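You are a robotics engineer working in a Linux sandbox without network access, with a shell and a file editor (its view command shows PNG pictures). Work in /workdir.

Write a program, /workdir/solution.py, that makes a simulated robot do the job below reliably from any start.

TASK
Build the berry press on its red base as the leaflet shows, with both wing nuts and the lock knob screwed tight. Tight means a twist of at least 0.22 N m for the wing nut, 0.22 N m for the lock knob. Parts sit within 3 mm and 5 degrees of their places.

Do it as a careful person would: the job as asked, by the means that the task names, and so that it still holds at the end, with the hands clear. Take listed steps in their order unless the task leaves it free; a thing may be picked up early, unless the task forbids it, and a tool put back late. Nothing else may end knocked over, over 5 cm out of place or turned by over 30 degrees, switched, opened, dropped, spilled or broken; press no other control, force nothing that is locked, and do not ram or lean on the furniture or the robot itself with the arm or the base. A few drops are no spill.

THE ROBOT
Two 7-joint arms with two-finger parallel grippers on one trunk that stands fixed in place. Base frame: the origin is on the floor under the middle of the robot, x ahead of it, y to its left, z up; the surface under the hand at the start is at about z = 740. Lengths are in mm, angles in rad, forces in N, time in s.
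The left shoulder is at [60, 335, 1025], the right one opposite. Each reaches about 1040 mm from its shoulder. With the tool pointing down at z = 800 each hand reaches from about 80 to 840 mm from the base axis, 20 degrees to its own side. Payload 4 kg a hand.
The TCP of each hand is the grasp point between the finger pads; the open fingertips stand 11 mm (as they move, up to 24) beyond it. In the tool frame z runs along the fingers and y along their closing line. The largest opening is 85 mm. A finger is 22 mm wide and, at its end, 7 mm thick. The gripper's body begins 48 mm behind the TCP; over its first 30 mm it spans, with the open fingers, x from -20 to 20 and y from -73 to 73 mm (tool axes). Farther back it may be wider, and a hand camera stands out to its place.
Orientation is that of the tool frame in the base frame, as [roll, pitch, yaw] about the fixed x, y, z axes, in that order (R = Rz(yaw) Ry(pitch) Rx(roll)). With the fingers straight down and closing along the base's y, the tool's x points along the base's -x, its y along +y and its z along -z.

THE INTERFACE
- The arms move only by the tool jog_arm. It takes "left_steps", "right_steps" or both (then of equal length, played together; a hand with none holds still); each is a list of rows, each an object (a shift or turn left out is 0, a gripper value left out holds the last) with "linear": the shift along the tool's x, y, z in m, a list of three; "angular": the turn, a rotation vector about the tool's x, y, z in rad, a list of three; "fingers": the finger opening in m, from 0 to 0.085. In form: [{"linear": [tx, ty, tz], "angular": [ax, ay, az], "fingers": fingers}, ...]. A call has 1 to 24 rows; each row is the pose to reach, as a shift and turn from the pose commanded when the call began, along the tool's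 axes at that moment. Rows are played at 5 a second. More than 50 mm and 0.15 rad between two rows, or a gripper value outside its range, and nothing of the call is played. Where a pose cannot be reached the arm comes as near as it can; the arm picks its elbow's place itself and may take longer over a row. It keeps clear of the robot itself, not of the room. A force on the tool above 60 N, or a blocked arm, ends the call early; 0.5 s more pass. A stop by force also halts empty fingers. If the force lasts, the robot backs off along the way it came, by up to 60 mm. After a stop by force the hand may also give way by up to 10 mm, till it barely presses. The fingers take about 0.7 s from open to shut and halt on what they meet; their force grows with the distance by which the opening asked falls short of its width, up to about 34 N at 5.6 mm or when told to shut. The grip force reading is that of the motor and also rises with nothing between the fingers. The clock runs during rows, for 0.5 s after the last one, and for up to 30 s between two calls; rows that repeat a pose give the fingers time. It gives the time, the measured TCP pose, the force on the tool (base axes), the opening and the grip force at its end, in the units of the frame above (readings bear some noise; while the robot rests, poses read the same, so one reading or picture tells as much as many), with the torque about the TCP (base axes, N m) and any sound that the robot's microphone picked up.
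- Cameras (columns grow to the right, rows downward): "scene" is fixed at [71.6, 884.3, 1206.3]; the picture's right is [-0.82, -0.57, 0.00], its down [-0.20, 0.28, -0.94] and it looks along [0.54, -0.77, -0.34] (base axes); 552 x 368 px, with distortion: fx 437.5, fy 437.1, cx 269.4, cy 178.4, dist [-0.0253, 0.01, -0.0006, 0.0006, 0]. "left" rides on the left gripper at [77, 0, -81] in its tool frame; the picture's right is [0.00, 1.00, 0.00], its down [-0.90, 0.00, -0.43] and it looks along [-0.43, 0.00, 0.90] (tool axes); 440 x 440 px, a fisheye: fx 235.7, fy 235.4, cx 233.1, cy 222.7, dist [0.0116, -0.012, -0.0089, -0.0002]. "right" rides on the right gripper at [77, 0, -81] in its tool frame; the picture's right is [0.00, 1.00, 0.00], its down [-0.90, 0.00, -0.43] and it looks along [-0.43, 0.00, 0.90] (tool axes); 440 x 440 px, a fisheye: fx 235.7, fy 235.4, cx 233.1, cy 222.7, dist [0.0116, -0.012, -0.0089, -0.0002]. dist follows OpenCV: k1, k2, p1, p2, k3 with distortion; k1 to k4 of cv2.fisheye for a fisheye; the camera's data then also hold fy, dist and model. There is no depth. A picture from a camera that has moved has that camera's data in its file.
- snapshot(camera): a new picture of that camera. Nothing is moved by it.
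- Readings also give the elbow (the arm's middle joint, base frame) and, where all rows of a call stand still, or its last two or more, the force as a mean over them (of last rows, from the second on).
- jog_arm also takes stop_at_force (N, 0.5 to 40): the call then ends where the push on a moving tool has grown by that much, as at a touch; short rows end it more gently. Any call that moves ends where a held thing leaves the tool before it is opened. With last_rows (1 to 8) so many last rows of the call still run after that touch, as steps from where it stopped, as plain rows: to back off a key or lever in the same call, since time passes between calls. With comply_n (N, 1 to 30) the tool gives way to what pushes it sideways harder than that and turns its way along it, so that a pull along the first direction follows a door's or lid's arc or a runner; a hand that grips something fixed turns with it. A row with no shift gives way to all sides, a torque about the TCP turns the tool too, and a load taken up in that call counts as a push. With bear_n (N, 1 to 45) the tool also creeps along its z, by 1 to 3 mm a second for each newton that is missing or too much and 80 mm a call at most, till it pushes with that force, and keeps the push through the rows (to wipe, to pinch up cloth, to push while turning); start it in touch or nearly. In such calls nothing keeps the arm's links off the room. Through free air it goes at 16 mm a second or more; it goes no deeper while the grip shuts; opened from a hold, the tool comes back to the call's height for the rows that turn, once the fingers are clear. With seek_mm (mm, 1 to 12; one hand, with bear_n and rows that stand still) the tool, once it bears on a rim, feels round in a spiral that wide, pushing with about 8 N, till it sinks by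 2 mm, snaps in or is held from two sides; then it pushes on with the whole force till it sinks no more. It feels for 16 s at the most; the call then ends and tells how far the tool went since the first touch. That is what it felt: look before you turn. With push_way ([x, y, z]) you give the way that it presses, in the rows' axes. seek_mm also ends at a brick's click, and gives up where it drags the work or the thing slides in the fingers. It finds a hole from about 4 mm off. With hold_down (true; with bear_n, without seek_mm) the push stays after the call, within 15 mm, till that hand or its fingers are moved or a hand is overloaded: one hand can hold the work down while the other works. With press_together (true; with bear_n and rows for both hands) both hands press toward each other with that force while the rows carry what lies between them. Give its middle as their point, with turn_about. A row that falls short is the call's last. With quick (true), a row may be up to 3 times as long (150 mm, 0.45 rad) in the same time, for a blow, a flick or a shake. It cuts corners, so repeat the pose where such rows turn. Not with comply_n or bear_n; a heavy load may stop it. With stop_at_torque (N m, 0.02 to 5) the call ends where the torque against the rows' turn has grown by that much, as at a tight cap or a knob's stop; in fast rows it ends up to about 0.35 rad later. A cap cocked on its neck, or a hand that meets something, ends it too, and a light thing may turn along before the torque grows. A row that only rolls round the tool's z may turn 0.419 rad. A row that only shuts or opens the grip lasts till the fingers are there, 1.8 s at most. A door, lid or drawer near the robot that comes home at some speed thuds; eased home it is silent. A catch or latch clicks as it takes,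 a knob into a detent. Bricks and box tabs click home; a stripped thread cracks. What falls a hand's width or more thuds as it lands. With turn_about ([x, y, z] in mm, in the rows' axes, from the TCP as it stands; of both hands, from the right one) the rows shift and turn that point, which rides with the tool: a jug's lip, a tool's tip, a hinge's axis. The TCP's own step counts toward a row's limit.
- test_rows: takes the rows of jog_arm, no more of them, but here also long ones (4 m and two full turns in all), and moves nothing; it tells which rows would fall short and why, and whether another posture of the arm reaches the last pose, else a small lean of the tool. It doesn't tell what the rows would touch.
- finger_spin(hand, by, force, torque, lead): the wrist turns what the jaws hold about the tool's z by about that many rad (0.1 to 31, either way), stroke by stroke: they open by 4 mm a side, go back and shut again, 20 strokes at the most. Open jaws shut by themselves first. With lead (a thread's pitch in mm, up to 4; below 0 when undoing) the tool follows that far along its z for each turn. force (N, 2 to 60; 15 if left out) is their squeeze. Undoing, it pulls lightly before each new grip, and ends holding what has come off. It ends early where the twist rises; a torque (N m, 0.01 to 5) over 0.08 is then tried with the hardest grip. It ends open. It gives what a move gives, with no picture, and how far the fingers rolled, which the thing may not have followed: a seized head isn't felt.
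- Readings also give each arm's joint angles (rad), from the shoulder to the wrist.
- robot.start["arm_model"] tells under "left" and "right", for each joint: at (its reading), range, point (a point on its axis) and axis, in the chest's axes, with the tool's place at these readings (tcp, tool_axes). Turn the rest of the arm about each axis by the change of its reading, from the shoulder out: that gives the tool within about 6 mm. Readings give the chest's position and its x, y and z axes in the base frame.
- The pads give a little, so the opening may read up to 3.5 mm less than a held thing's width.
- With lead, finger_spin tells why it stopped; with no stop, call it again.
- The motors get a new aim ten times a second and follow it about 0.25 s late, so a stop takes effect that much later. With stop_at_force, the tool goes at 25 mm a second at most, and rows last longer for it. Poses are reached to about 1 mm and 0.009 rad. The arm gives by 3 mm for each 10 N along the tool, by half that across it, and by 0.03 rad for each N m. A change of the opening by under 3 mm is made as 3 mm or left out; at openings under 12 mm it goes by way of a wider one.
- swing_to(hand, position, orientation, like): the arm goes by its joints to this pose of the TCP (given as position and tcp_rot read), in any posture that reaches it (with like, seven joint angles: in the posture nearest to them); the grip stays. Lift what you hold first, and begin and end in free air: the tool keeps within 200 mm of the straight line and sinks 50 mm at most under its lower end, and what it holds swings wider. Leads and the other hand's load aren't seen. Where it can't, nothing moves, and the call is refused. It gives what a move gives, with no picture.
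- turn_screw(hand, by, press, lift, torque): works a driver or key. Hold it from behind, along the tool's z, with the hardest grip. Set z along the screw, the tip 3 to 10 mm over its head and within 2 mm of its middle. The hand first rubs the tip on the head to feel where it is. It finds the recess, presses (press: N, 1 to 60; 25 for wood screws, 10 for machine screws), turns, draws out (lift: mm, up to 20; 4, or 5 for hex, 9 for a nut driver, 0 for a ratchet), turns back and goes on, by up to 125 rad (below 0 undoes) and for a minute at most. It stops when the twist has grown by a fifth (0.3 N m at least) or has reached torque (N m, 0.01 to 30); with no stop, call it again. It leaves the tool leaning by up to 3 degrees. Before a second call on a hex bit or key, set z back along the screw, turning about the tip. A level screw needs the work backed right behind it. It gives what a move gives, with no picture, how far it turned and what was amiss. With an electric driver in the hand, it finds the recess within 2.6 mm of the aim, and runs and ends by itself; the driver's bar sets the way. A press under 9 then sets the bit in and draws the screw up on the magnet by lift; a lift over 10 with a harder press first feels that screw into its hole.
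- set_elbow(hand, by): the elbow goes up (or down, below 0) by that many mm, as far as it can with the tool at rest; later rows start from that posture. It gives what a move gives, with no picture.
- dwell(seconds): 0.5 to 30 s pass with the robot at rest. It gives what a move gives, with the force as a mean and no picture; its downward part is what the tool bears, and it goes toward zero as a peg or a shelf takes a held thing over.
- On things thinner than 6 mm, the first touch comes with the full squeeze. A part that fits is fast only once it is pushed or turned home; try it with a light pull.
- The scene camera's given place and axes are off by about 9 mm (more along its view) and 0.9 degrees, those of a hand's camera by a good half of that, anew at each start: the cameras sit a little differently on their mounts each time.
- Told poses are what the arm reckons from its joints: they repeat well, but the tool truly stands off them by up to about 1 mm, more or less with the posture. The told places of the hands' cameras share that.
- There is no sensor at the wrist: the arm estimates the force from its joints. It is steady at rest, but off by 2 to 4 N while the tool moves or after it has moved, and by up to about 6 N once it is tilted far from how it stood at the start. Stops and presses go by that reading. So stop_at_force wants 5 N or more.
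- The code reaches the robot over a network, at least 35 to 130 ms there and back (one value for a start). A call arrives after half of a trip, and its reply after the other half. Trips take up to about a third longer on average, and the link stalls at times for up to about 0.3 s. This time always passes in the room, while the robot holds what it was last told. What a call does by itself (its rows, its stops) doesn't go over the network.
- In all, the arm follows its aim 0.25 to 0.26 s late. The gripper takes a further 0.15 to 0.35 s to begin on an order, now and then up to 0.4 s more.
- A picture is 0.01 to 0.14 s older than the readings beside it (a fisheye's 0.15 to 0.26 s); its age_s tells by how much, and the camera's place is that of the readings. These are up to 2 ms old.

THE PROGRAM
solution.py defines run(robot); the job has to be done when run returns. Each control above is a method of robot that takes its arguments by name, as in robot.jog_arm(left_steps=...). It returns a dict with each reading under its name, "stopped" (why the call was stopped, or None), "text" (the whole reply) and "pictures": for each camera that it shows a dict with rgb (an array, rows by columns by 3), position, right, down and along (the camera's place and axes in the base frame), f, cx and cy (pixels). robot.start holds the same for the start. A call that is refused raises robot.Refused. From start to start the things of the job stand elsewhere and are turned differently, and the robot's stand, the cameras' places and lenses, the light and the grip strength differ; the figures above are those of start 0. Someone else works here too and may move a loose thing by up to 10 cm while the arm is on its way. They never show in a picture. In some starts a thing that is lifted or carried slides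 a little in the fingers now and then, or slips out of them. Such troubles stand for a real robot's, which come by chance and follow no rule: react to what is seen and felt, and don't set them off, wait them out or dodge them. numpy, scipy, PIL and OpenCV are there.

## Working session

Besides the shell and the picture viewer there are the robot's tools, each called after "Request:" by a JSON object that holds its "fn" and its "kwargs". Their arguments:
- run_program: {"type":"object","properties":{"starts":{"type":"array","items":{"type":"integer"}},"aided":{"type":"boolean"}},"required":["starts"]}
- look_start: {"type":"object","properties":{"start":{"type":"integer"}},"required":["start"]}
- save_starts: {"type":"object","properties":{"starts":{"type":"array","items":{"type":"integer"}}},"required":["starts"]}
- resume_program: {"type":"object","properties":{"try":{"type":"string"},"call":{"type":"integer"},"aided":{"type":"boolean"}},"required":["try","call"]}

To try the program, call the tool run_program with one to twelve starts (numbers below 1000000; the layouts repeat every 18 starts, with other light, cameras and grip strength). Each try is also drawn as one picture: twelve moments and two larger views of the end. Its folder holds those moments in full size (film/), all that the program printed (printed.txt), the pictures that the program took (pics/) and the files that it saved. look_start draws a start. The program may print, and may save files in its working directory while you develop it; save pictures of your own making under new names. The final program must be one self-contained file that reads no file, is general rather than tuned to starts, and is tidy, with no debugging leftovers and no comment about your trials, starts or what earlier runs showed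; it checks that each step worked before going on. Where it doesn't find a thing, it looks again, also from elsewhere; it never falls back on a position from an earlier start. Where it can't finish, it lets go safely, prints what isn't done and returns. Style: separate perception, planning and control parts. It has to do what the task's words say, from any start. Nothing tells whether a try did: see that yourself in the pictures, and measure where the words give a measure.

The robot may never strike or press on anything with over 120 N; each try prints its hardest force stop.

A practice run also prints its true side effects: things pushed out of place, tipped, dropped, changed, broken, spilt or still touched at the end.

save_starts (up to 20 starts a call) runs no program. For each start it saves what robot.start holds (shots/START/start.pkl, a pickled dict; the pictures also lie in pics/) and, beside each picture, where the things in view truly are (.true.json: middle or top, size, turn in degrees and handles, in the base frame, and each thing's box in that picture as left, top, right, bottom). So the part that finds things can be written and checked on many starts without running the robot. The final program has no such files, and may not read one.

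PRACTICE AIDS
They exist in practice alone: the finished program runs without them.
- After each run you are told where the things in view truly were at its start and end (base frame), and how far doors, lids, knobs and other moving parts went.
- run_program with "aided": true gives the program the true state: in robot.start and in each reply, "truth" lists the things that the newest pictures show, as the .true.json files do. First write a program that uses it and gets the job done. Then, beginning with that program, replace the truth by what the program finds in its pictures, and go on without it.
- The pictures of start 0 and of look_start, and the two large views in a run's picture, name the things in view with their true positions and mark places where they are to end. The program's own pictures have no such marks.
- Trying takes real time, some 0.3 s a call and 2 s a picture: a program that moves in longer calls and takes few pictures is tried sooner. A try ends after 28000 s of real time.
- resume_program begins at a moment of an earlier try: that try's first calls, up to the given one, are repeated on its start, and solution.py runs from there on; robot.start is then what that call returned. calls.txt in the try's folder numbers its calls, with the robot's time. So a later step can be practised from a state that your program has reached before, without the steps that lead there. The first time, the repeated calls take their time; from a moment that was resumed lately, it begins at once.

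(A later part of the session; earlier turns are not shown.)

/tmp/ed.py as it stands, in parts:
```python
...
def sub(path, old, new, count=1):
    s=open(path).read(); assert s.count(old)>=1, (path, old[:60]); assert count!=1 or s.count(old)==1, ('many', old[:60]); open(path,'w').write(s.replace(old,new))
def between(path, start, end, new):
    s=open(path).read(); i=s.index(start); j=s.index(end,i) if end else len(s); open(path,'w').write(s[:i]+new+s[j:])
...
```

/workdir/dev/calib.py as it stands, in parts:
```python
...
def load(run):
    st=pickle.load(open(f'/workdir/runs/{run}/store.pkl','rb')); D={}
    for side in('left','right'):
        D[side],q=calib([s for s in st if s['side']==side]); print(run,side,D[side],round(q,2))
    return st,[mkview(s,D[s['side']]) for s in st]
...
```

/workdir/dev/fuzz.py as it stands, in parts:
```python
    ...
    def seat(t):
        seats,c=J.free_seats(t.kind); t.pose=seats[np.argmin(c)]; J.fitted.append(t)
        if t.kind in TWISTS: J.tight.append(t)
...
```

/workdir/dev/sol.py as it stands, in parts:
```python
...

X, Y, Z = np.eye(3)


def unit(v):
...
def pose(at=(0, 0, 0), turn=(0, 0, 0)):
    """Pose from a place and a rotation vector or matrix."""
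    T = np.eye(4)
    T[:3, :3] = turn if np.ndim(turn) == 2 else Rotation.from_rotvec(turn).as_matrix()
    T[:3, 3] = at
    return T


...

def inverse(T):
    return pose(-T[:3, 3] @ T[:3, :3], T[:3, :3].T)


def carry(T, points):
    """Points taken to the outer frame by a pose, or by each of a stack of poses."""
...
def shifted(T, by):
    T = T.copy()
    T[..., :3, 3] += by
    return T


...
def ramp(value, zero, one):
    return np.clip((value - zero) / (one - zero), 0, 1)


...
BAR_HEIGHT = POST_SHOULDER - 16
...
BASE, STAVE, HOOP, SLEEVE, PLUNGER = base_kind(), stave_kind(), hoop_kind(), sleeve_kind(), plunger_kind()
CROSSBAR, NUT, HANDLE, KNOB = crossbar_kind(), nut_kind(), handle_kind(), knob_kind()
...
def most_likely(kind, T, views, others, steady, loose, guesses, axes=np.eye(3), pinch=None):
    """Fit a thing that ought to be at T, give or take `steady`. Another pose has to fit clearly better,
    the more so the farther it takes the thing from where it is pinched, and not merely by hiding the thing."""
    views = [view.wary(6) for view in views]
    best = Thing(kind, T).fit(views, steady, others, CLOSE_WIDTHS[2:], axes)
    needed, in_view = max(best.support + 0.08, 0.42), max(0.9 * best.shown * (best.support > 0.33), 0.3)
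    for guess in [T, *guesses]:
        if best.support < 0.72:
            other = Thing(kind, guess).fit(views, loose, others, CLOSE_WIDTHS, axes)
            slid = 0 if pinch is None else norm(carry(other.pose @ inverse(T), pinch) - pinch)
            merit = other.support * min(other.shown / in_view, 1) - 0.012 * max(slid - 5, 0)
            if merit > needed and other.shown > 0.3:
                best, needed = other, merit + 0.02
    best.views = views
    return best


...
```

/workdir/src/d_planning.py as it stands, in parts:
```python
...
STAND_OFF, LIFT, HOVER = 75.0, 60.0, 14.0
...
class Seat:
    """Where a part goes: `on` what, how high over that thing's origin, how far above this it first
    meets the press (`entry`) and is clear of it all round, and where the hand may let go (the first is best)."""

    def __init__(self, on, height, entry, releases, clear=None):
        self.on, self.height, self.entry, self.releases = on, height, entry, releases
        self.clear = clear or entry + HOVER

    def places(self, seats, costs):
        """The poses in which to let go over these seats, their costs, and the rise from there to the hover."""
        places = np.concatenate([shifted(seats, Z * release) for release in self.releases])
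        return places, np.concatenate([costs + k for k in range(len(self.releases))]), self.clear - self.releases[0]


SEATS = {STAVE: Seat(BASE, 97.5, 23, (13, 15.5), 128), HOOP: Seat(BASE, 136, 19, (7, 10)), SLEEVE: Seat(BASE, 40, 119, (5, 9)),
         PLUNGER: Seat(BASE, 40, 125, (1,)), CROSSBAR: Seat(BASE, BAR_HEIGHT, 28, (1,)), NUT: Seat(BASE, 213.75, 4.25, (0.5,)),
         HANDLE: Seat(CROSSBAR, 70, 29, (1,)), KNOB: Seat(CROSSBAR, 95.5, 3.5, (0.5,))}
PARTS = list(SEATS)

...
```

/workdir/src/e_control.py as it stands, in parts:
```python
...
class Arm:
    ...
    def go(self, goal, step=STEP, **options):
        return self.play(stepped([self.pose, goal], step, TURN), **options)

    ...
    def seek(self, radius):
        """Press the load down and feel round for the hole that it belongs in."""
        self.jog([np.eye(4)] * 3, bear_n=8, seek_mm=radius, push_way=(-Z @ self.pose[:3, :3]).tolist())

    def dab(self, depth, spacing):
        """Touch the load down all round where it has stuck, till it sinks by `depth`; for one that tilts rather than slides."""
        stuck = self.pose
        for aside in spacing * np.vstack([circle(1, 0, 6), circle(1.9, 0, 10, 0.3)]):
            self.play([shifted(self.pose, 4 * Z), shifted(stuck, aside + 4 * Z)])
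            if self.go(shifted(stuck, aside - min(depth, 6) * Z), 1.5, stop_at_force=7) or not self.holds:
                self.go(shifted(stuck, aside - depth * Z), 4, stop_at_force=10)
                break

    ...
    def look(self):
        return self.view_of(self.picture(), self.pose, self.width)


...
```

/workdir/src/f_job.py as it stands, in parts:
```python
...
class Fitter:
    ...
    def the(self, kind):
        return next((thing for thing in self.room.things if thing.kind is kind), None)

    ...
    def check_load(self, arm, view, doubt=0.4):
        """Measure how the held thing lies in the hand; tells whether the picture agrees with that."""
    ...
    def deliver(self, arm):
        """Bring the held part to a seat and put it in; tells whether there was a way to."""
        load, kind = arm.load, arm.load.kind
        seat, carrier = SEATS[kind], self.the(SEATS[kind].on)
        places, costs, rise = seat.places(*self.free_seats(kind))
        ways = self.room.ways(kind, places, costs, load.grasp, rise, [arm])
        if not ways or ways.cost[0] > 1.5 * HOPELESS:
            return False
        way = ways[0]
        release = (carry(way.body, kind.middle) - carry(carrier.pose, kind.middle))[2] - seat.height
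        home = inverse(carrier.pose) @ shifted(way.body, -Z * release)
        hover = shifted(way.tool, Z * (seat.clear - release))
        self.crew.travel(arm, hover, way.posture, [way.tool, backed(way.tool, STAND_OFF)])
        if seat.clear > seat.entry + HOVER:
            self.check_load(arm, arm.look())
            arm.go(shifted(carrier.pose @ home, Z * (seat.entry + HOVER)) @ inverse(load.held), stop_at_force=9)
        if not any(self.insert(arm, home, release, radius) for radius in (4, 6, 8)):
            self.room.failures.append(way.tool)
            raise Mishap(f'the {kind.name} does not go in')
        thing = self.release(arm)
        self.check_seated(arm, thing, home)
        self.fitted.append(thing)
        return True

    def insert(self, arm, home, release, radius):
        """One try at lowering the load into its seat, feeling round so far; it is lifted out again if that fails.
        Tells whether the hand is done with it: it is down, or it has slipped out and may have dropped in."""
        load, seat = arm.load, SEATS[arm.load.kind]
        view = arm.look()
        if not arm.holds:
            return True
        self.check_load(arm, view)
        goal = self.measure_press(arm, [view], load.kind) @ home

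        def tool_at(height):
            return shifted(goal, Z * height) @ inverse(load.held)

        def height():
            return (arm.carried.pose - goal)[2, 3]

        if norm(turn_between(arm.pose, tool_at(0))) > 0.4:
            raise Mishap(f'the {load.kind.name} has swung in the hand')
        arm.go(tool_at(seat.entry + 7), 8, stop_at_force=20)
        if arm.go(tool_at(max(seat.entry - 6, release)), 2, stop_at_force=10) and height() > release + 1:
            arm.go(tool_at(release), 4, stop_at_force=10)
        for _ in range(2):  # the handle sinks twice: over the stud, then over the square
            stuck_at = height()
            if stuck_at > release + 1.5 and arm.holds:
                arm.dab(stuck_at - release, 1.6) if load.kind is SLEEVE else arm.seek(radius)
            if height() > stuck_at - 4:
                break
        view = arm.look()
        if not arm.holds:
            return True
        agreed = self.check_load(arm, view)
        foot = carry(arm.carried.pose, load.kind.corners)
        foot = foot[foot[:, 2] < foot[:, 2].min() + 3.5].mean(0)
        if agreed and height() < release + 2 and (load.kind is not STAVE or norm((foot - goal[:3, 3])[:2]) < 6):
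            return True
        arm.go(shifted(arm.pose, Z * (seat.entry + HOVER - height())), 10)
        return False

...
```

```bash
cd /workdir; python3 - <<'EOF'
import sys
sys.path.insert(0,'dev')
from ed import *
sub(A,'''def inverse(T):
    return pose(-T[:3, 3] @ T[:3, :3], T[:3, :3].T)


''','')
sub(A,'''X, Y, Z = np.eye(3)
''','''X, Y, Z = np.eye(3)
inverse = np.linalg.inv
''')
sub(P,'''    meets the press (`entry`) and is clear of it all round, and where the hand may let go (the first is best)."""

    def __init__(self, on, height, entry, releases, clear=None):
        self.on, self.height, self.entry, self.releases = on, height, entry, releases
''','''    meets the press (`entry`) and is clear of it all round, and where the hand may let go (the first is best).
    A long part tilts rather than slides where it sticks; it is dabbed down at spots `dabs` apart."""

    def __init__(self, on, height, entry, releases, clear=None, dabs=None):
        self.on, self.height, self.entry, self.releases, self.dabs = on, height, entry, releases, dabs
''')
between(P,'SEATS = {','PARTS = list(SEATS)','''SEATS = {STAVE: Seat(BASE, 97.5, 23, (13, 15.5), clear=128, dabs=2.6),
         HOOP: Seat(BASE, 136, 19, (7, 10)),
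         SLEEVE: Seat(BASE, 40, 119, (5, 9), dabs=1.6),
         PLUNGER: Seat(BASE, 40, 125, (1,), dabs=2.0),
         CROSSBAR: Seat(BASE, BAR_HEIGHT, 28, (1,)),
         NUT: Seat(BASE, 213.75, 4.25, (0.5,)),
         HANDLE: Seat(CROSSBAR, 70, 29, (1,)),
         KNOB: Seat(CROSSBAR, 95.5, 3.5, (0.5,))}
''')
sub(E,'''till it sinks by `depth`; for one that tilts rather than slides."""''','''till it sinks by `depth`."""''')
sub(F,'''arm.dab(stuck_at - release, 1.6) if load.kind is SLEEVE else arm.seek(radius)''','''arm.dab(stuck_at - release, seat.dabs) if seat.dabs else arm.seek(radius)''')
sub(F,'''        if seat.clear > seat.entry + HOVER:
            self.check_load(arm, arm.look())
            arm.go(shifted(carrier.pose @ home, Z * (seat.entry + HOVER)) @ inverse(load.held), stop_at_force=9)
        if not any(''','''        if not any(''')
sub(F,'''        load, seat = arm.load, SEATS[arm.load.kind]
        view = arm.look()
''','''        load, seat = arm.load, SEATS[arm.load.kind]
        if seat.clear > seat.entry + HOVER:  # a stave shows best before it sinks between the others
            self.check_load(arm, arm.look())
            arm.go(shifted(self.the(seat.on).pose @ home, Z * (seat.entry + HOVER)) @ inverse(load.held), stop_at_force=9)
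        view = arm.look()
''')
sub(F,'''        arm.go(shifted(arm.pose, Z * (seat.entry + HOVER - height())), 10)
''','''        arm.go(shifted(arm.pose, Z * (seat.clear - height())), 10)
''')
sub(C,'''    needed, in_view = max(best.support + 0.08, 0.42), max(0.9 * best.shown * (best.support > 0.33), 0.3)
''','''    needed = max(best.support + 0.08 + 0.12 * ramp(best.shown, 0.6, 0.3), 0.42)
    in_view = max(0.9 * best.shown * (best.support > 0.33), 0.3)
''')
sub(C,'''the more so the farther it takes the thing from where it is pinched, and not merely by hiding the thing."""''','''the more so the less there is to see and the farther it takes the thing from where it is pinched."""''')
EOF
sed -n '/^SEATS/,/^PARTS/p' src/d_planning.py; sed -n '/    def deliver/,/    def check_seated/p' src/f_job.py; sed -n '/    def follow(/,/^class Lookout/p' src/e_control.py
```

```text
SEATS = {STAVE: Seat(BASE, 97.5, 23, (13, 15.5), clear=128, dabs=2.6),
         HOOP: Seat(BASE, 136, 19, (7, 10)),
         SLEEVE: Seat(BASE, 40, 119, (5, 9), dabs=1.6),
         PLUNGER: Seat(BASE, 40, 125, (1,), dabs=2.0),
         CROSSBAR: Seat(BASE, BAR_HEIGHT, 28, (1,)),
         NUT: Seat(BASE, 213.75, 4.25, (0.5,)),
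         HANDLE: Seat(CROSSBAR, 70, 29, (1,)),
         KNOB: Seat(CROSSBAR, 95.5, 3.5, (0.5,))}
PARTS = list(SEATS)
    def deliver(self, arm):
        """Bring the held part to a seat and put it in; tells whether there was a way to."""
        load, kind = arm.load, arm.load.kind
        seat, carrier = SEATS[kind], self.the(SEATS[kind].on)
        places, costs, rise = seat.places(*self.free_seats(kind))
        ways = self.room.ways(kind, places, costs, load.grasp, rise, [arm])
        if not ways or ways.cost[0] > 1.5 * HOPELESS:
            return False
        way = ways[0]
        release = (carry(way.body, kind.middle) - carry(carrier.pose, kind.middle))[2] - seat.height
        home = inverse(carrier.pose) @ shifted(way.body, -Z * release)
        hover = shifted(way.tool, Z * (seat.clear - release))
        self.crew.travel(arm, hover, way.posture, [way.tool, backed(way.tool, STAND_OFF)])
        if not any(self.insert(arm, home, release, radius) for radius in (4, 6, 8)):
            self.room.failures.append(way.tool)
            raise Mishap(f'the {kind.name} does not go in')
        thing = self.release(arm)
        self.check_seated(arm, thing, home)
        self.fitted.append(thing)
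        return True

    def insert(self, arm, home, release, radius):
        """One try at lowering the load into its seat, feeling round so far; it is lifted out again if that fails.
        Tells whether the hand is done with it: it is down, or it has slipped out and may have dropped in."""
        load, seat = arm.load, SEATS[arm.load.kind]
        if seat.clear > seat.entry + HOVER:  # a stave shows best before it sinks between the others
            self.check_load(arm, arm.look())
            arm.go(shifted(self.the(seat.on).pose @ home, Z * (seat.entry + HOVER)) @ inverse(load.held), stop_at_force=9)
        view = arm.look()
        if not arm.holds:
            return True
        self.check_load(arm, view)
        goal = self.measure_press(arm, [view], load.kind) @ home

        def tool_at(height):
            return shifted(goal, Z * height) @ inverse(load.held)

        def height():
            return (arm.carried.pose - goal)[2, 3]

        if norm(turn_between(arm.pose, tool_at(0))) > 0.4:
            raise Mishap(f'the {load.kind.name} has swung in the hand')
        arm.go(tool_at(seat.entry + 7), 8, stop_at_force=20)
        if arm.go(tool_at(max(seat.entry - 6, release)), 2, stop_at_force=10) and height() > release + 1:
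            arm.go(tool_at(release), 4, stop_at_force=10)
        for _ in range(2):  # the handle sinks twice: over the stud, then over the square
            stuck_at = height()
            if stuck_at > release + 1.5 and arm.holds:
                arm.dab(stuck_at - release, seat.dabs) if seat.dabs else arm.seek(radius)
            if height() > stuck_at - 4:
                break
        view = arm.look()
        if not arm.holds:
            return True
        agreed = self.check_load(arm, view)
        foot = carry(arm.carried.pose, load.kind.corners)
        foot = foot[foot[:, 2] < foot[:, 2].min() + 3.5].mean(0)
        if agreed and height() < release + 2 and (load.kind is not STAVE or norm((foot - goal[:3, 3])[:2]) < 6):
            return True
        arm.go(shifted(arm.pose, Z * (seat.clear - height())), 10)
        return False

    def check_seated(self, arm, thing, home):
    def follow(self, arm, goal, posture, onward=(), fingers=None):
        width = round(max(arm.width, fingers or 0))
        route = self.room.route(arm, goal, posture, onward, width)
        path = self.room.way_to_the_open(arm, width) if route is None else None
        if path is not None and arm.play(path):
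            route = self.room.route(arm, goal, posture, onward, width)
        if route is None or not (arm.play(route[0], fingers) and all(arm.swing(*stop) for stop in route[1])):
            if not arm.load or route is None or arm.holds:
                self.room.failures.append(onward[0] if len(onward) else goal)
            raise Mishap('no free route' if route is None else f'halted on the way ({arm.stopped})')
        if fingers is not None and abs(arm.width - fingers) > 2:
            arm.grip(fingers)

    def park(self, arm):
        if not arm.parked:
            self.follow(arm, *self.room.homes[arm])
            arm.parked = True


class Lookout:
```

```bash
cd /workdir; ls; ls dev; wc -l src/*.py; grep -n "def \|^class " src/f_job.py src/e_control.py
```

```text
dev
pics
runs
shots
solution.py
src
start0
view
all.sh
ba.pkl
ba.py
ba2.py
base.py
build.py
cache_mount0.pkl
cache_mount1.pkl
cache_mount10.pkl
cache_mount11.pkl
cache_mount12.pkl
cache_mount14.pkl
cache_mount15.pkl
cache_mount16.pkl
cache_mount17.pkl
cache_mount2.pkl
cache_mount3.pkl
cache_mount5.pkl
cache_mount6.pkl
cache_mount7.pkl
cache_mount8.pkl
cache_mount9.pkl
cache_world0.pkl
cache_world1.pkl
cache_world10.pkl
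cache_world11.pkl
cache_world12.pkl
cache_world14.pkl
cache_world15.pkl
cache_world16.pkl
cache_world17.pkl
cache_world2.pkl
cache_world3.pkl
cache_world5.pkl
cache_world6.pkl
cache_world7.pkl
cache_world8.pkl
cache_world9.pkl
cal0.py
calib.py
cam.py
cl.sh
collect.py
cs.py
d1.py
d2.py
d3.py
data.py
dry.py
ed.py
elbow.py
exp1.py
exp2.py
exp_common.py
fuzz.py
fz_plot.py
grip.pkl
gripfit.py
h.sh
h0.py
h1.py
h2.py
hv.py
k1.py
k2.py
lg.sh
lk.py
ls.py
m2.py
m3.py
m_base.py
m_rest.py
meas.py
multi.py
plan.py
q1.py
r1.py
r10.py
r11.py
r12.py
r13.py
r14.py
r15.py
r16.py
r17.py
r18.py
r19.py
r2.py
r20.py
r21.py
r22.py
r23.py
r24.py
r25.py
r26.py
r3.py
r4.py
r5.py
r6.py
r7.py
r8.py
r9.py
rp.py
s1.py
s2.py
s3.py
sheet.py
sol.py
solution_v10.py
solution_v9.py
src_v1
t1.py
t10.py
t11.py
t2.py
t20.py
t21.py
t22.py
t23.py
t3.py
t30.py
t31.py
t32.py
t33.py
t34.py
t35.py
t36.py
t37.py
t4.py
t40.py
t41.py
t42.py
t43.py
t44.py
t45.py
t5.py
t6.py
t7.py
t8.py
t9.py
tablefind.py
unused.py
v1.py
v2.py
v3.py
v4.py
v5.py
v6.py
v7.py
v8.py
wrap.py
x1.py
x2.py
x3.py
x4.py
x5.py
x6.py
xs.py
   241 src/a_geometry.py
   197 src/b_models.py
   661 src/c_perception.py
   802 src/d_planning.py
   269 src/e_control.py
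   507 src/f_job.py
  2677 total
src/f_job.py:11:class Stuck(Exception):
src/f_job.py:15:class Fitter:
src/f_job.py:18:    def __init__(self, robot):
src/f_job.py:25:    def the(self, kind):
src/f_job.py:28:    def free_seats(self, kind):
src/f_job.py:35:    def lose(self, thing):
src/f_job.py:39:    def confirm(self, arm, thing):
src/f_job.py:50:    def approach(self, way, closed):
src/f_job.py:69:    def shove(self, way):
src/f_job.py:80:    def fetch(self, pick):
src/f_job.py:106:    def check_load(self, arm, view, doubt=0.4):
src/f_job.py:117:    def release(self, arm):
src/f_job.py:127:    def set_down(self, arm):
src/f_job.py:145:    def measure_press(self, arm, views, kind):
src/f_job.py:163:    def deliver(self, arm):
src/f_job.py:184:    def insert(self, arm, home, release, radius):
src/f_job.py:197:        def tool_at(height):
src/f_job.py:200:        def height():
src/f_job.py:225:    def check_seated(self, arm, thing, home):
src/f_job.py:243:    def find_on_thread(self, arm, thing, seat, doubt):
src/f_job.py:259:    def screw(self, thing):
src/f_job.py:292:    def fork_strokes(self, arm, tool, wings, twist):
src/f_job.py:296:        def angle():
src/f_job.py:324:    def wrench(arm, opening):
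src/f_job.py:338:    def grip_strokes(arm, tool, centre, twist):
src/f_job.py:355:    def recover(self):
src/f_job.py:377:class Job(Fitter):
src/f_job.py:380:    def __init__(self, robot):
src/f_job.py:384:    def wanting(self, kind):
src/f_job.py:388:    def loose(self, *kinds):
src/f_job.py:392:    def urgency(self, thing):
src/f_job.py:397:    def choose(self, kind):
src/f_job.py:412:    def clear_ground(self):
src/f_job.py:426:    def dislodge(self, things):
src/f_job.py:437:    def search(self, kind):
src/f_job.py:442:    def take(self, kind):
src/f_job.py:456:    def advance(self, kind, clearing):
src/f_job.py:470:    def fit(self, kind):
src/f_job.py:482:    def build(self):
src/f_job.py:488:    def withdraw(self):
src/f_job.py:500:def run(robot):
src/e_control.py:7:class Mishap(Exception):
src/e_control.py:11:class Load:
src/e_control.py:15:    def __init__(self, kind, held, width, opening, taken_at):
src/e_control.py:19:    def grasp(self):
src/e_control.py:23:class Arm:
src/e_control.py:26:    def __init__(self, robot, side):
src/e_control.py:32:    def read(self, reply):
src/e_control.py:33:        def reading(name):
src/e_control.py:41:    def load_points(self):
src/e_control.py:48:    def carried(self):
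src/e_control.py:52:    def holds(self):
src/e_control.py:55:    def jog(self, moves, fingers=None, **options):
src/e_control.py:66:    def play(self, path, fingers=None, **options):
src/e_control.py:75:    def go(self, goal, step=STEP, **options):
src/e_control.py:78:    def roll(self, angle, step=ROLL, **options):
src/e_control.py:83:    def grip(self, width):
src/e_control.py:90:    def seek(self, radius):
src/e_control.py:94:    def dab(self, depth, spacing):
src/e_control.py:103:    def swing(self, goal, posture, halvings=3):
src/e_control.py:116:    def rest(self, seconds=0.5):
src/e_control.py:119:    def picture(self):
src/e_control.py:123:    def view_of(self, picture, tool, width):
src/e_control.py:128:    def look(self):
src/e_control.py:132:class Crew:
src/e_control.py:135:    def __init__(self, robot):
src/e_control.py:139:    def travel(self, arm, goal, posture, onward=(), fingers=None):
src/e_control.py:146:    def follow(self, arm, goal, posture, onward=(), fingers=None):
src/e_control.py:159:    def park(self, arm):
src/e_control.py:165:class Lookout:
src/e_control.py:171:    def __init__(self, crew):
src/e_control.py:176:    def missing(self):
src/e_control.py:180:    def visit(self, way):
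src/e_control.py:190:    def tour(self, stations):
src/e_control.py:200:    def views_of(self, shots):
src/e_control.py:206:    def first_survey(self):
src/e_control.py:228:    def search_table(self, views):
src/e_control.py:231:    def search(self, views, window, half, cell):
src/e_control.py:243:    def around(self, target, distance, count, skip=()):
src/e_control.py:252:    def search_near(self, spot):
src/e_control.py:258:    def search_everywhere(self, kind):
src/e_control.py:266:    def search_hiders(self, kinds):
```

```bash
cd /workdir; cat src/f_job.py
```

```text
# ======================================================================================
# Control: taking parts up, putting them in, and screwing them tight
# ======================================================================================

NUT_TWIST, KNOB_TWIST = 0.35, 0.24
LEAST_TURNS, MOST_TURNS = 4.5, 10


class Stuck(Exception):
    """The job cannot go on."""


class Fitter:
    """The hands' skills. Each checks its outcome and raises Mishap where that is not as it should be."""

    def __init__(self, robot):
        self.crew = Crew(robot)
        self.room, self.arms = self.crew.room, self.crew.arms
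        self.lookout = Lookout(self.crew)
        self.fitted = self.lookout.fixed
        self.tight, self.turns, self.lost_at = [], collections.Counter(), None

    def the(self, kind):
        return next((thing for thing in self.room.things if thing.kind is kind), None)

    def free_seats(self, kind):
        """The free seats for a kind of part, and a cost that has the far ones filled first."""
        seats = seats_of(kind, self.the(SEATS[kind].on))
        taken = [thing.pose[:3, 3] for thing in self.fitted if thing.kind is kind]
        seats = np.array([seat for seat in seats if all(norm(seat[:2, 3] - at[:2]) > 20 for at in taken)])
        return seats, (norm(seats[:, :2, 3]).max() - norm(seats[:, :2, 3])) / 200

    def lose(self, thing):
        self.room.things = self.room.without(thing)
        self.lost_at = thing.middle

    def confirm(self, arm, thing):
        """Fit a thing anew from where the hand is; tells how it has to be moved to match."""
        fresh = refit(thing, [arm.look()], self.room.without(thing))
        if fresh.score < 0.28 and fresh.support < 0.55:
            self.lose(thing)
            self.lookout.doubted.append(thing)
            raise Mishap(f'the {thing.kind.name} is not where it was')
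        change = fresh.pose @ inverse(thing.pose)
        thing.pose, thing.views = fresh.pose, fresh.views
        return change

    def approach(self, way, closed):
        """Bring the fingers round or behind a thing, as it is seen from close by."""
        arm, thing = way.arm, way.thing
        end = way.moves[-1] @ way.tool
        self.crew.travel(arm, backed(way.tool, STAND_OFF), way.posture, [way.tool, end, shifted(end, LIFT * Z)], way.opening)
        self.room.failures.append(way.tool)
        change = self.confirm(arm, thing)
        self.room.failures.pop()
        tool = shifted(way.tool, carry(change, thing.middle) - thing.middle) if thing.kind.round or not closed else change @ way.tool
        if self.room.hand_gap(np.array([tool, tool]), [way.width, way.opening], [thing]).min() < -0.5:
            raise Mishap(f'the {thing.kind.name} needs another grasp')
        arm.go(backed(tool, 45))
        arm.go(backed(tool, 6), stop_at_force=12) and arm.go(tool, 3, stop_at_force=12)
        self.lose(thing)
        if norm((arm.pose - tool)[:3, 3]) > 3:
            self.room.failures.append(way.tool)
            raise Mishap(f'something is in the way at the {thing.kind.name}')
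        return tool

    def shove(self, way):
        """Push a thing along the table, and find it again."""
        arm, slide = way.arm, way.moves[-1][:3, 3]
        self.approach(way, False)
        self.room.shoved_from.append(way.thing.middle)
        arm.go(shifted(arm.pose, slide), 10, stop_at_force=14)
        arm.go(shifted(arm.pose, 6 * Z - 6 * unit(slide)), 8)
        self.room.failures.append(way.tool)
        self.lost_at = carry(way.end, way.thing.kind.middle)
        self.recover()

    def fetch(self, pick):
        """Take a thing up and see how it lies in the hand."""
        arm, thing = pick.arm, pick.thing
        level = laid_level(thing)[1] < 0.5
        tool, sink = self.approach(pick, True), Z * 0
        if thing.kind is NUT and pick.width > 40 and carry(thing.pose, WING_TIPS)[:, 2].min() < TABLE_Z + 6:
            sink = Z * (TABLE_Z - 0.7 - carry(tool, lattice([-11, 11], [0], [fingertip(pick.width)]))[:, 2].min())
            arm.go(shifted(tool, sink))
        arm.grip(0)
        if abs(arm.width - pick.width) > 3.5:
            self.room.failures.append(pick.tool)
            arm.grip(pick.opening)
            raise Mishap(f'the grasp of the {thing.kind.name} failed')
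        arm.load = Load(thing.kind, inverse(shifted(pick.tool, sink)) @ pick.body, pick.width, pick.opening, pick.tool)
        free = pick.moves[-1] @ arm.pose
        path = stepped([arm.pose, *pick.moves @ arm.pose, shifted(free, 12 * Z)], 5, TURN / 2)
        if not (arm.play(path, stop_at_force=25) and arm.go(shifted(free, LIFT * Z), 25)):
            arm.rest(1)
            if arm.holds:
                self.room.failures.append(pick.tool)
                arm.grip(pick.opening)
                arm.load = None
            raise Mishap(f'the {thing.kind.name} did not come up')
        self.check_load(arm, arm.look(), 1.2 if level else 2.5)
        self.lost_at = None

    def check_load(self, arm, view, doubt=0.4):
        """Measure how the held thing lies in the hand; tells whether the picture agrees with that."""
        load = arm.load
        if not arm.holds:
            raise Mishap(f'the {load.kind.name} has slipped out')
        pinch = carry(arm.pose, pivot(load.kind, inverse(load.held), load.width))
        thing = fit_in_hand(load.kind, arm.carried.pose, arm.pose, pinch, view, self.room.things, doubt)
        if thing.support > 0.3:
            load.held = inverse(arm.pose) @ thing.pose
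        return thing.support > 0.3 or thing.shown < 0.15

    def release(self, arm):
        """Let go, and draw the hand back; gives the thing as it was left."""
        thing, opening = arm.carried, arm.load.opening
        arm.load = None
        arm.grip(opening)
        self.room.things.append(thing)
        arm.go(backed(arm.pose, 24), 8, stop_at_force=15)
        arm.go(backed(arm.pose, STAND_OFF - 24))
        return thing

    def set_down(self, arm):
        """Put the held thing on a free spot of the table. The grasp has not got it to a seat, so another is preferred next."""
        load = arm.load
        places, costs, rise = self.room.spots(load.kind, self.the(BASE).middle, (0, 2, 5, 15))
        ways = self.room.ways(load.kind, places, costs, load.grasp, rise, [arm])
        if not ways:
            raise Mishap(f'there is no place for the {load.kind.name}')
        way = ways[0]
        self.crew.travel(arm, shifted(way.tool, 25 * Z), way.posture, [way.tool, backed(way.tool, STAND_OFF)])
        self.check_load(arm, arm.look())
        tool = way.body @ inverse(load.held)
        arm.go(shifted(tool, 8 * Z), 15, stop_at_force=9) and arm.go(shifted(tool, -0.3 * Z), 1.5, stop_at_force=6)
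        thing = self.release(arm)
        thing.pose = laid_level(Thing(thing.kind, way.body))[0]
        self.room.failures.append(load.taken_at)
        self.confirm(arm, thing)
        return thing

    def measure_press(self, arm, views, kind):
        """Fit anew the part of the press that this kind of part goes on; gives its pose as this arm now has it."""
        carrier = self.the(SEATS[kind].on)
        joined = {NUT: [CROSSBAR], HANDLE: [NUT], KNOB: [NUT, HANDLE]}.get(kind, [])
        parts = [carrier] + [thing for thing in self.fitted if thing.kind in joined]
        fresh = fit_standing(parts, views, self.room.without(*parts) + ([arm.carried] if arm.load else []))
        if fresh.support < 0.35 and arm.load and not self.fitted:
            self.set_down(arm)
            self.lose(carrier)
            raise Mishap('the base is not where it was')
        if fresh.support < 0.3:
            return carrier.pose
        level = aimed(np.r_[fresh.pose[:2, 3], carrier.pose[2, 3]], Z, fresh.pose[:3, 0])
        change = level @ inverse(carrier.pose)
        for thing in [self.the(BASE), *self.fitted]:
            thing.pose = change @ thing.pose
        return fresh.pose

    def deliver(self, arm):
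        """Bring the held part to a seat and put it in; tells whether there was a way to."""
        load, kind = arm.load, arm.load.kind
        seat, carrier = SEATS[kind], self.the(SEATS[kind].on)
        places, costs, rise = seat.places(*self.free_seats(kind))
        ways = self.room.ways(kind, places, costs, load.grasp, rise, [arm])
        if not ways or ways.cost[0] > 1.5 * HOPELESS:
            return False
        way = ways[0]
        release = (carry(way.body, kind.middle) - carry(carrier.pose, kind.middle))[2] - seat.height
        home = inverse(carrier.pose) @ shifted(way.body, -Z * release)
        hover = shifted(way.tool, Z * (seat.clear - release))
        self.crew.travel(arm, hover, way.posture, [way.tool, backed(way.tool, STAND_OFF)])
        if not any(self.insert(arm, home, release, radius) for radius in (4, 6, 8)):
            self.room.failures.append(way.tool)
            raise Mishap(f'the {kind.name} does not go in')
        thing = self.release(arm)
        self.check_seated(arm, thing, home)
        self.fitted.append(thing)
        return True

    def insert(self, arm, home, release, radius):
        """One try at lowering the load into its seat, feeling round so far; it is lifted out again if that fails.
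        Tells whether the hand is done with it: it is down, or it has slipped out and may have dropped in."""
        load, seat = arm.load, SEATS[arm.load.kind]
        if seat.clear > seat.entry + HOVER:  # a stave shows best before it sinks between the others
            self.check_load(arm, arm.look())
            arm.go(shifted(self.the(seat.on).pose @ home, Z * (seat.entry + HOVER)) @ inverse(load.held), stop_at_force=9)
        view = arm.look()
        if not arm.holds:
            return True
        self.check_load(arm, view)
        goal = self.measure_press(arm, [view], load.kind) @ home

        def tool_at(height):
            return shifted(goal, Z * height) @ inverse(load.held)

        def height():
            return (arm.carried.pose - goal)[2, 3]

        if norm(turn_between(arm.pose, tool_at(0))) > 0.4:
            raise Mishap(f'the {load.kind.name} has swung in the hand')
        arm.go(tool_at(seat.entry + 7), 8, stop_at_force=20)
        if arm.go(tool_at(max(seat.entry - 6, release)), 2, stop_at_force=10) and height() > release + 1:
            arm.go(tool_at(release), 4, stop_at_force=10)
        for _ in range(2):  # the handle sinks twice: over the stud, then over the square
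            stuck_at = height()
            if stuck_at > release + 1.5 and arm.holds:
                arm.dab(stuck_at - release, seat.dabs) if seat.dabs else arm.seek(radius)
            if height() > stuck_at - 4:
                break
        view = arm.look()
        if not arm.holds:
            return True
        agreed = self.check_load(arm, view)
        foot = carry(arm.carried.pose, load.kind.corners)
        foot = foot[foot[:, 2] < foot[:, 2].min() + 3.5].mean(0)
        if agreed and height() < release + 2 and (load.kind is not STAVE or norm((foot - goal[:3, 3])[:2]) < 6):
            return True
        arm.go(shifted(arm.pose, Z * (seat.clear - height())), 10)
        return False

    def check_seated(self, arm, thing, home):
        """See that a part sits at its place on the press, from more sides if the first look leaves a doubt."""
        carrier, views, others = self.the(SEATS[thing.kind].on), [arm.look()], self.room.without(thing)
        for last in (False, True):
            thing.pose = seat = carrier.pose @ home
            if last:
                views += self.lookout.around(thing.middle, 230, 2, [thing])
                seat = self.measure_press(arm, views, thing.kind) @ home
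            fresh = fit_on_seat(thing.kind, seat, views, others)
            if fresh.support > 0.42 and (fresh.shown > 0.5 or last) and misfit(thing.kind, fresh.pose, seat) < 1:
                thing.pose = carrier.pose @ home
                return
        if fresh.support > 0.42:
            thing.pose, thing.views = fresh.pose, views
        else:
            self.lose(thing)
        raise Mishap(f'the {thing.kind.name} is not seated')

    def find_on_thread(self, arm, thing, seat, doubt):
        """See how far a nut or knob is down from its seat on the press. In doubt, it is lost if it does not show there."""
        views, others = [arm.look()], self.room.without(thing)
        for more in (2 * doubt, 0):
            top = self.measure_press(arm, views, thing.kind) @ seat
            fresh = fit_on_thread(thing.kind, top, TWISTS[thing.kind].sink, views, others)
            if fresh.score > 0.45 and norm((fresh.pose - top)[:2, 3]) < 6:
                thing.pose = aimed(np.r_[top[:2, 3], fresh.pose[2, 3]], Z, fresh.pose[:3, 0])
                return (top - thing.pose)[2, 3]
            views += self.lookout.around(thing.middle, 200, more, [thing])
        if doubt:
            self.fitted.remove(thing)
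            self.lose(thing)
            raise Mishap(f'the {thing.kind.name} is not on its stud')
        return 0

    def screw(self, thing):
        """Screw a nut or knob down its stud till it is tight, and see that it is down."""
        kind, twist, seat = thing.kind, TWISTS[thing.kind], SEATS[thing.kind]
        carrier = self.the(seat.on)
        top = inverse(carrier.pose) @ min(seats_of(kind, carrier), key=lambda T: norm((T - thing.pose)[:3, 3]))
        centre = top[:3, 3] + Z * (twist.centre - twist.sink)
        way = self.room.best_twist(thing, carry(carrier.pose, centre), twist)
        if way is None:
            self.room.failures.clear()
            raise Mishap(f'the {kind.name} is out of reach')
        arm, place = way.arm, inverse(carrier.pose) @ way.tool
        onward = twist.rehearsal(way.tool, carry(carrier.pose, centre))[:-1]
        self.crew.travel(arm, backed(way.tool, 45), way.posture, onward, twist.opening)
        views = [arm.look()]
        there = self.measure_press(arm, views, kind)
        if twist.fork:
            wings = fit_on_thread(kind, there @ top, twist.sink, views, self.room.without(thing)).pose[:3, 0]
            strokes = self.fork_strokes(arm, there @ place, wings, twist)
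        else:
            strokes = self.grip_strokes(arm, there @ place, carry(there, centre), twist)
        tight = False
        for turns, tight in strokes:
            self.turns[thing] += turns
            if tight:
                break
        arm.go(backed(arm.pose, 45 + (arm.pose - there @ place)[:3, 3] @ arm.pose[:3, 2]), 15)
        doubt = not tight or self.turns[thing] < LEAST_TURNS
        down = self.find_on_thread(arm, thing, top, doubt)
        if not tight or doubt and down < twist.sink / 2:
            self.room.failures.append(way.tool)
            raise Mishap(f'the {kind.name} is not screwed home')
        self.tight.append(thing)

    def fork_strokes(self, arm, tool, wings, twist):
        """Run a wing nut down with the open fingers as a fork; yields each stroke's turns, and whether the nut is tight."""
        window, play, misses = twist.window, 0.72, 0

        def angle():
            return turn_between(tool, arm.pose) @ tool[:3, 2]

        wings = np.arctan2(wings @ tool[:3, 1], wings @ tool[:3, 0])
        for _ in range(2 * MOST_TURNS):
            start = (wings + window + 0.05) % np.pi - window - 0.05
            down = tool @ pose(turn=Z * start)
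            arm.roll(start - angle())
            arm.go(backed(down, 36), fingers=twist.opening)
            if not arm.go(down, 10, stop_at_force=12):
                return
            for _ in range(4):
                if angle() > window - 0.04 or arm.roll(window - angle(), 0.17, stop_at_torque=0.36):
                    break
                clear = tool @ pose(turn=Z * (angle() - 0.45))
                arm.go(clear, fingers=twist.opening) or arm.go(clear)
                if self.wrench(arm, twist.opening):
                    yield (angle() - start) / (2 * np.pi), True
                misses += 1
                if misses == 3:
                    return
                arm.go(tool @ pose(turn=Z * angle()), fingers=twist.opening)
            wings = angle() - play
            arm.go(tool @ pose(turn=Z * (angle() - 0.3)))
            arm.go(backed(arm.pose, 36))
            yield max(wings - start, 0) / (2 * np.pi), False

    @staticmethod
    def wrench(arm, opening):
        """Turn against a wing nut's wings in small steps; tells whether it is tight. Its twist is the torque that goes
        when the fingers open. An upright hand pinches the hub for this; a leaning one would slip off it."""
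        arm.grip(0 if arm.pose[2, 2] < -0.975 else opening)
        moments, width = [arm.moment[2]], arm.width
        for _ in range(12):
            arm.jog([pose(turn=Z * 0.07)] * 2)
            moments.append(arm.moment[2])
            if moments[-1] - np.median(moments[:3]) > 1.7 * NUT_TWIST or abs(arm.width - width) > 3:
                break
        arm.grip(opening + 9)
        return max(moments[-2:]) - arm.moment[2] > NUT_TWIST

    @staticmethod
    def grip_strokes(arm, tool, centre, twist):
        """Turn the knob down till the pads slip on it; yields each stroke's turns, and whether the knob is tight.
        Its twist is the torque that goes when the fingers open."""
        stroke = [twist.turned(tool, centre, angle) for angle in np.linspace(-twist.window, twist.window, 16)]
        felt, at = [], arm.go(tool, 10, stop_at_force=12) and arm.play(stroke[7::-1])
        for _ in np.arange(0, MOST_TURNS, twist.window / np.pi) if at else ():
            arm.grip(0)
            gripped = abs(arm.width - grasps_of(KNOB).widths[0]) < 3.5 and arm.jog(inverse(stroke[0]) @ stroke[1:], stop_at_torque=1.2)
            loaded = arm.moment[2]
            arm.grip(twist.opening)
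            felt = felt[-2:] + [loaded - arm.moment[2]]
            yield gripped * twist.window / np.pi, len(felt) == 3 and min(felt) > 0.6 * KNOB_TWIST and np.mean(felt) > KNOB_TWIST
            if not (gripped and arm.jog(inverse(stroke[-1]) @ stroke[-2::-1])):
                return
            if norm((arm.pose - stroke[0])[:3, 3]) > 1.5:
                arm.go(stroke[0])

    def recover(self):
        """Bring the hands into free air after a mishap, and look for what was lost."""
        for arm in self.arms:
            if arm.load:
                arm.rest(1)
            if arm.load and not arm.holds:
                self.lost_at, arm.load = arm.carried.middle, None
            if not arm.parked and not arm.load and self.lost_at is not None:
                if arm.pose[2, 3] < TABLE_Z + 150 or arm.width > 5 and norm(arm.pose[:3, 3] - self.lost_at) < 80:
                    arm.go(backed(arm.pose, 20), 8, stop_at_force=20) and arm.go(backed(arm.pose, 45))
        if self.lost_at is not None and not any(arm.load for arm in self.arms):
            spot, self.lost_at = self.lost_at, None
            self.lookout.search_near(spot)


# ======================================================================================
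# The job
# ======================================================================================

MOVES_PER_PART, SEARCH_ROUNDS = 24, 6


class Job(Fitter):
    """Builds the press part by part, in the leaflet's order."""

    def __init__(self, robot):
        super().__init__(robot)
        self.handy = []

    def wanting(self, kind):
        """How many parts of a kind are not yet in place, or not yet tight."""
        return STOCK[kind] - sum(thing.kind is kind for thing in (self.tight if kind in TWISTS else self.fitted))

    def loose(self, *kinds):
        """The loose parts of some kinds, the most urgent first."""
        return sorted((thing for thing in self.room.without(*self.fitted) if thing.kind in kinds), key=self.urgency, reverse=True)

    def urgency(self, thing):
        """Parts near the base and parts on top of others are best taken first."""
        top = carry(thing.pose, thing.kind.corners)[:, 2].max() - TABLE_Z
        return 4 * ramp(norm((thing.middle - self.the(BASE).pose[:3, 3])[:2]), 230, 140) + ramp(top, 14, 60)

    def choose(self, kind):
        """The best pick of a part of this kind: straight to a seat if that can be done, else to a free spot."""
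        targets = [SEATS[kind].places(*self.free_seats(kind))]
        targets += [self.room.spots(kind, self.the(BASE).middle, drops) for drops in ((0,), (0, 5))]
        best = None
        for thing in self.loose(kind):
            bonus, upright = self.urgency(thing), max((thing.pose @ twin)[2, 2] for twin in kind.twins) > 0.95
            for (places, costs, rise), good_enough in zip(targets, (3, 4.5, 11)):
                pick = (best is None or best.cost + bonus > good_enough) and self.room.best_pick(thing, places, costs, rise)
                if pick:
                    pick.direct = places is targets[0][0]
                    pick.cost += (0 if pick.direct else 1.5 + 4 * upright - min(costs)) - bonus
                    best = pick if best is None or pick.cost < best.cost else best
        return best

    def clear_ground(self):
        """Move a part that the growing press would hem in; tells whether there was one to move."""
        hemmed = []
        for thing in self.loose(*PARTS):
            if thing not in self.handy:
                (hemmed if self.room.hemmed_in(thing, self.the(BASE)) else self.handy).append(thing)
        for thing in hemmed:
            pick = self.room.best_pick(thing, *self.room.spots(thing.kind, self.the(BASE).middle))
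            if pick:
                self.fetch(pick)
                self.handy.append(self.set_down(pick.arm))
                return True
        return self.dislodge(hemmed)

    def dislodge(self, things):
        """Pull one of the things out from under others, or else push one to a better place; tells whether that could be done."""
        pull = next(filter(None, map(self.room.best_pull, things)), None)
        shove = None if pull else next(filter(None, map(self.room.best_shove, things)), None)
        if pull:
            self.fetch(pull)
            self.handy.append(self.set_down(pull.arm))
        elif shove:
            self.shove(shove)
        return bool(pull or shove)

    def search(self, kind):
        if self.lookout.rounds == SEARCH_ROUNDS:
            raise Stuck(f'a {kind.name} is nowhere to be seen')
        self.lookout.search_everywhere(kind)

    def take(self, kind):
        """Take up a part of this kind; where none can be taken, dislodge one, or look for them anew."""
        pick = self.choose(kind)
        if pick and pick.cost < 2 * HOPELESS:
            self.fetch(pick)
            if not pick.direct:
                self.set_down(pick.arm)
        elif not self.dislodge(self.loose(kind)):
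            self.room.failures.clear()
            if kind in self.lookout.missing:
                self.search(kind)
            for thing in self.loose(kind)[:1]:
                self.lookout.search_near(thing.middle)

    def advance(self, kind, clearing):
        """Make one move toward having a part of this kind in place."""
        arm = next((arm for arm in self.arms if arm.load), None)
        slack = [thing for thing in self.fitted if thing.kind in TWISTS and thing not in self.tight]
        if self.the(BASE) is None:
            self.search(BASE)
        elif arm:
            if arm.load.kind is not kind or not self.deliver(arm):
                self.set_down(arm)
        elif slack:
            self.screw(slack[0])
        elif not (clearing and self.clear_ground()):
            self.take(kind)

    def fit(self, kind):
        """Put one more part of a kind in its place."""
        wanting = self.wanting(kind)
        for move in range(MOVES_PER_PART):
            try:
                self.advance(kind, clearing=len(self.fitted) < 2 and move < 8)
            except Mishap:
                self.recover()
            if self.wanting(kind) < wanting:
                return
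        raise Stuck(f'a {kind.name} could not be fitted')

    def build(self):
        self.lookout.first_survey()
        for kind in PARTS:
            while self.wanting(kind):
                self.fit(kind)

    def withdraw(self):
        """Put down what is still held, and bring the hands clear."""
        for arm in self.arms:
            for _ in range(4):
                try:
                    if arm.load:
                        self.set_down(arm)
                    self.crew.park(arm)
                except Mishap:
                    self.recover()


def run(robot):
    cv2.setNumThreads(1)
    job = Job(robot)
    try:
        job.build()
    except (Stuck, Mishap) as reason:
        print(f'Stopped: {reason}. Not done:', ', '.join(f'{job.wanting(kind)} x {kind.name}' for kind in PARTS if job.wanting(kind)))
    job.withdraw()
```

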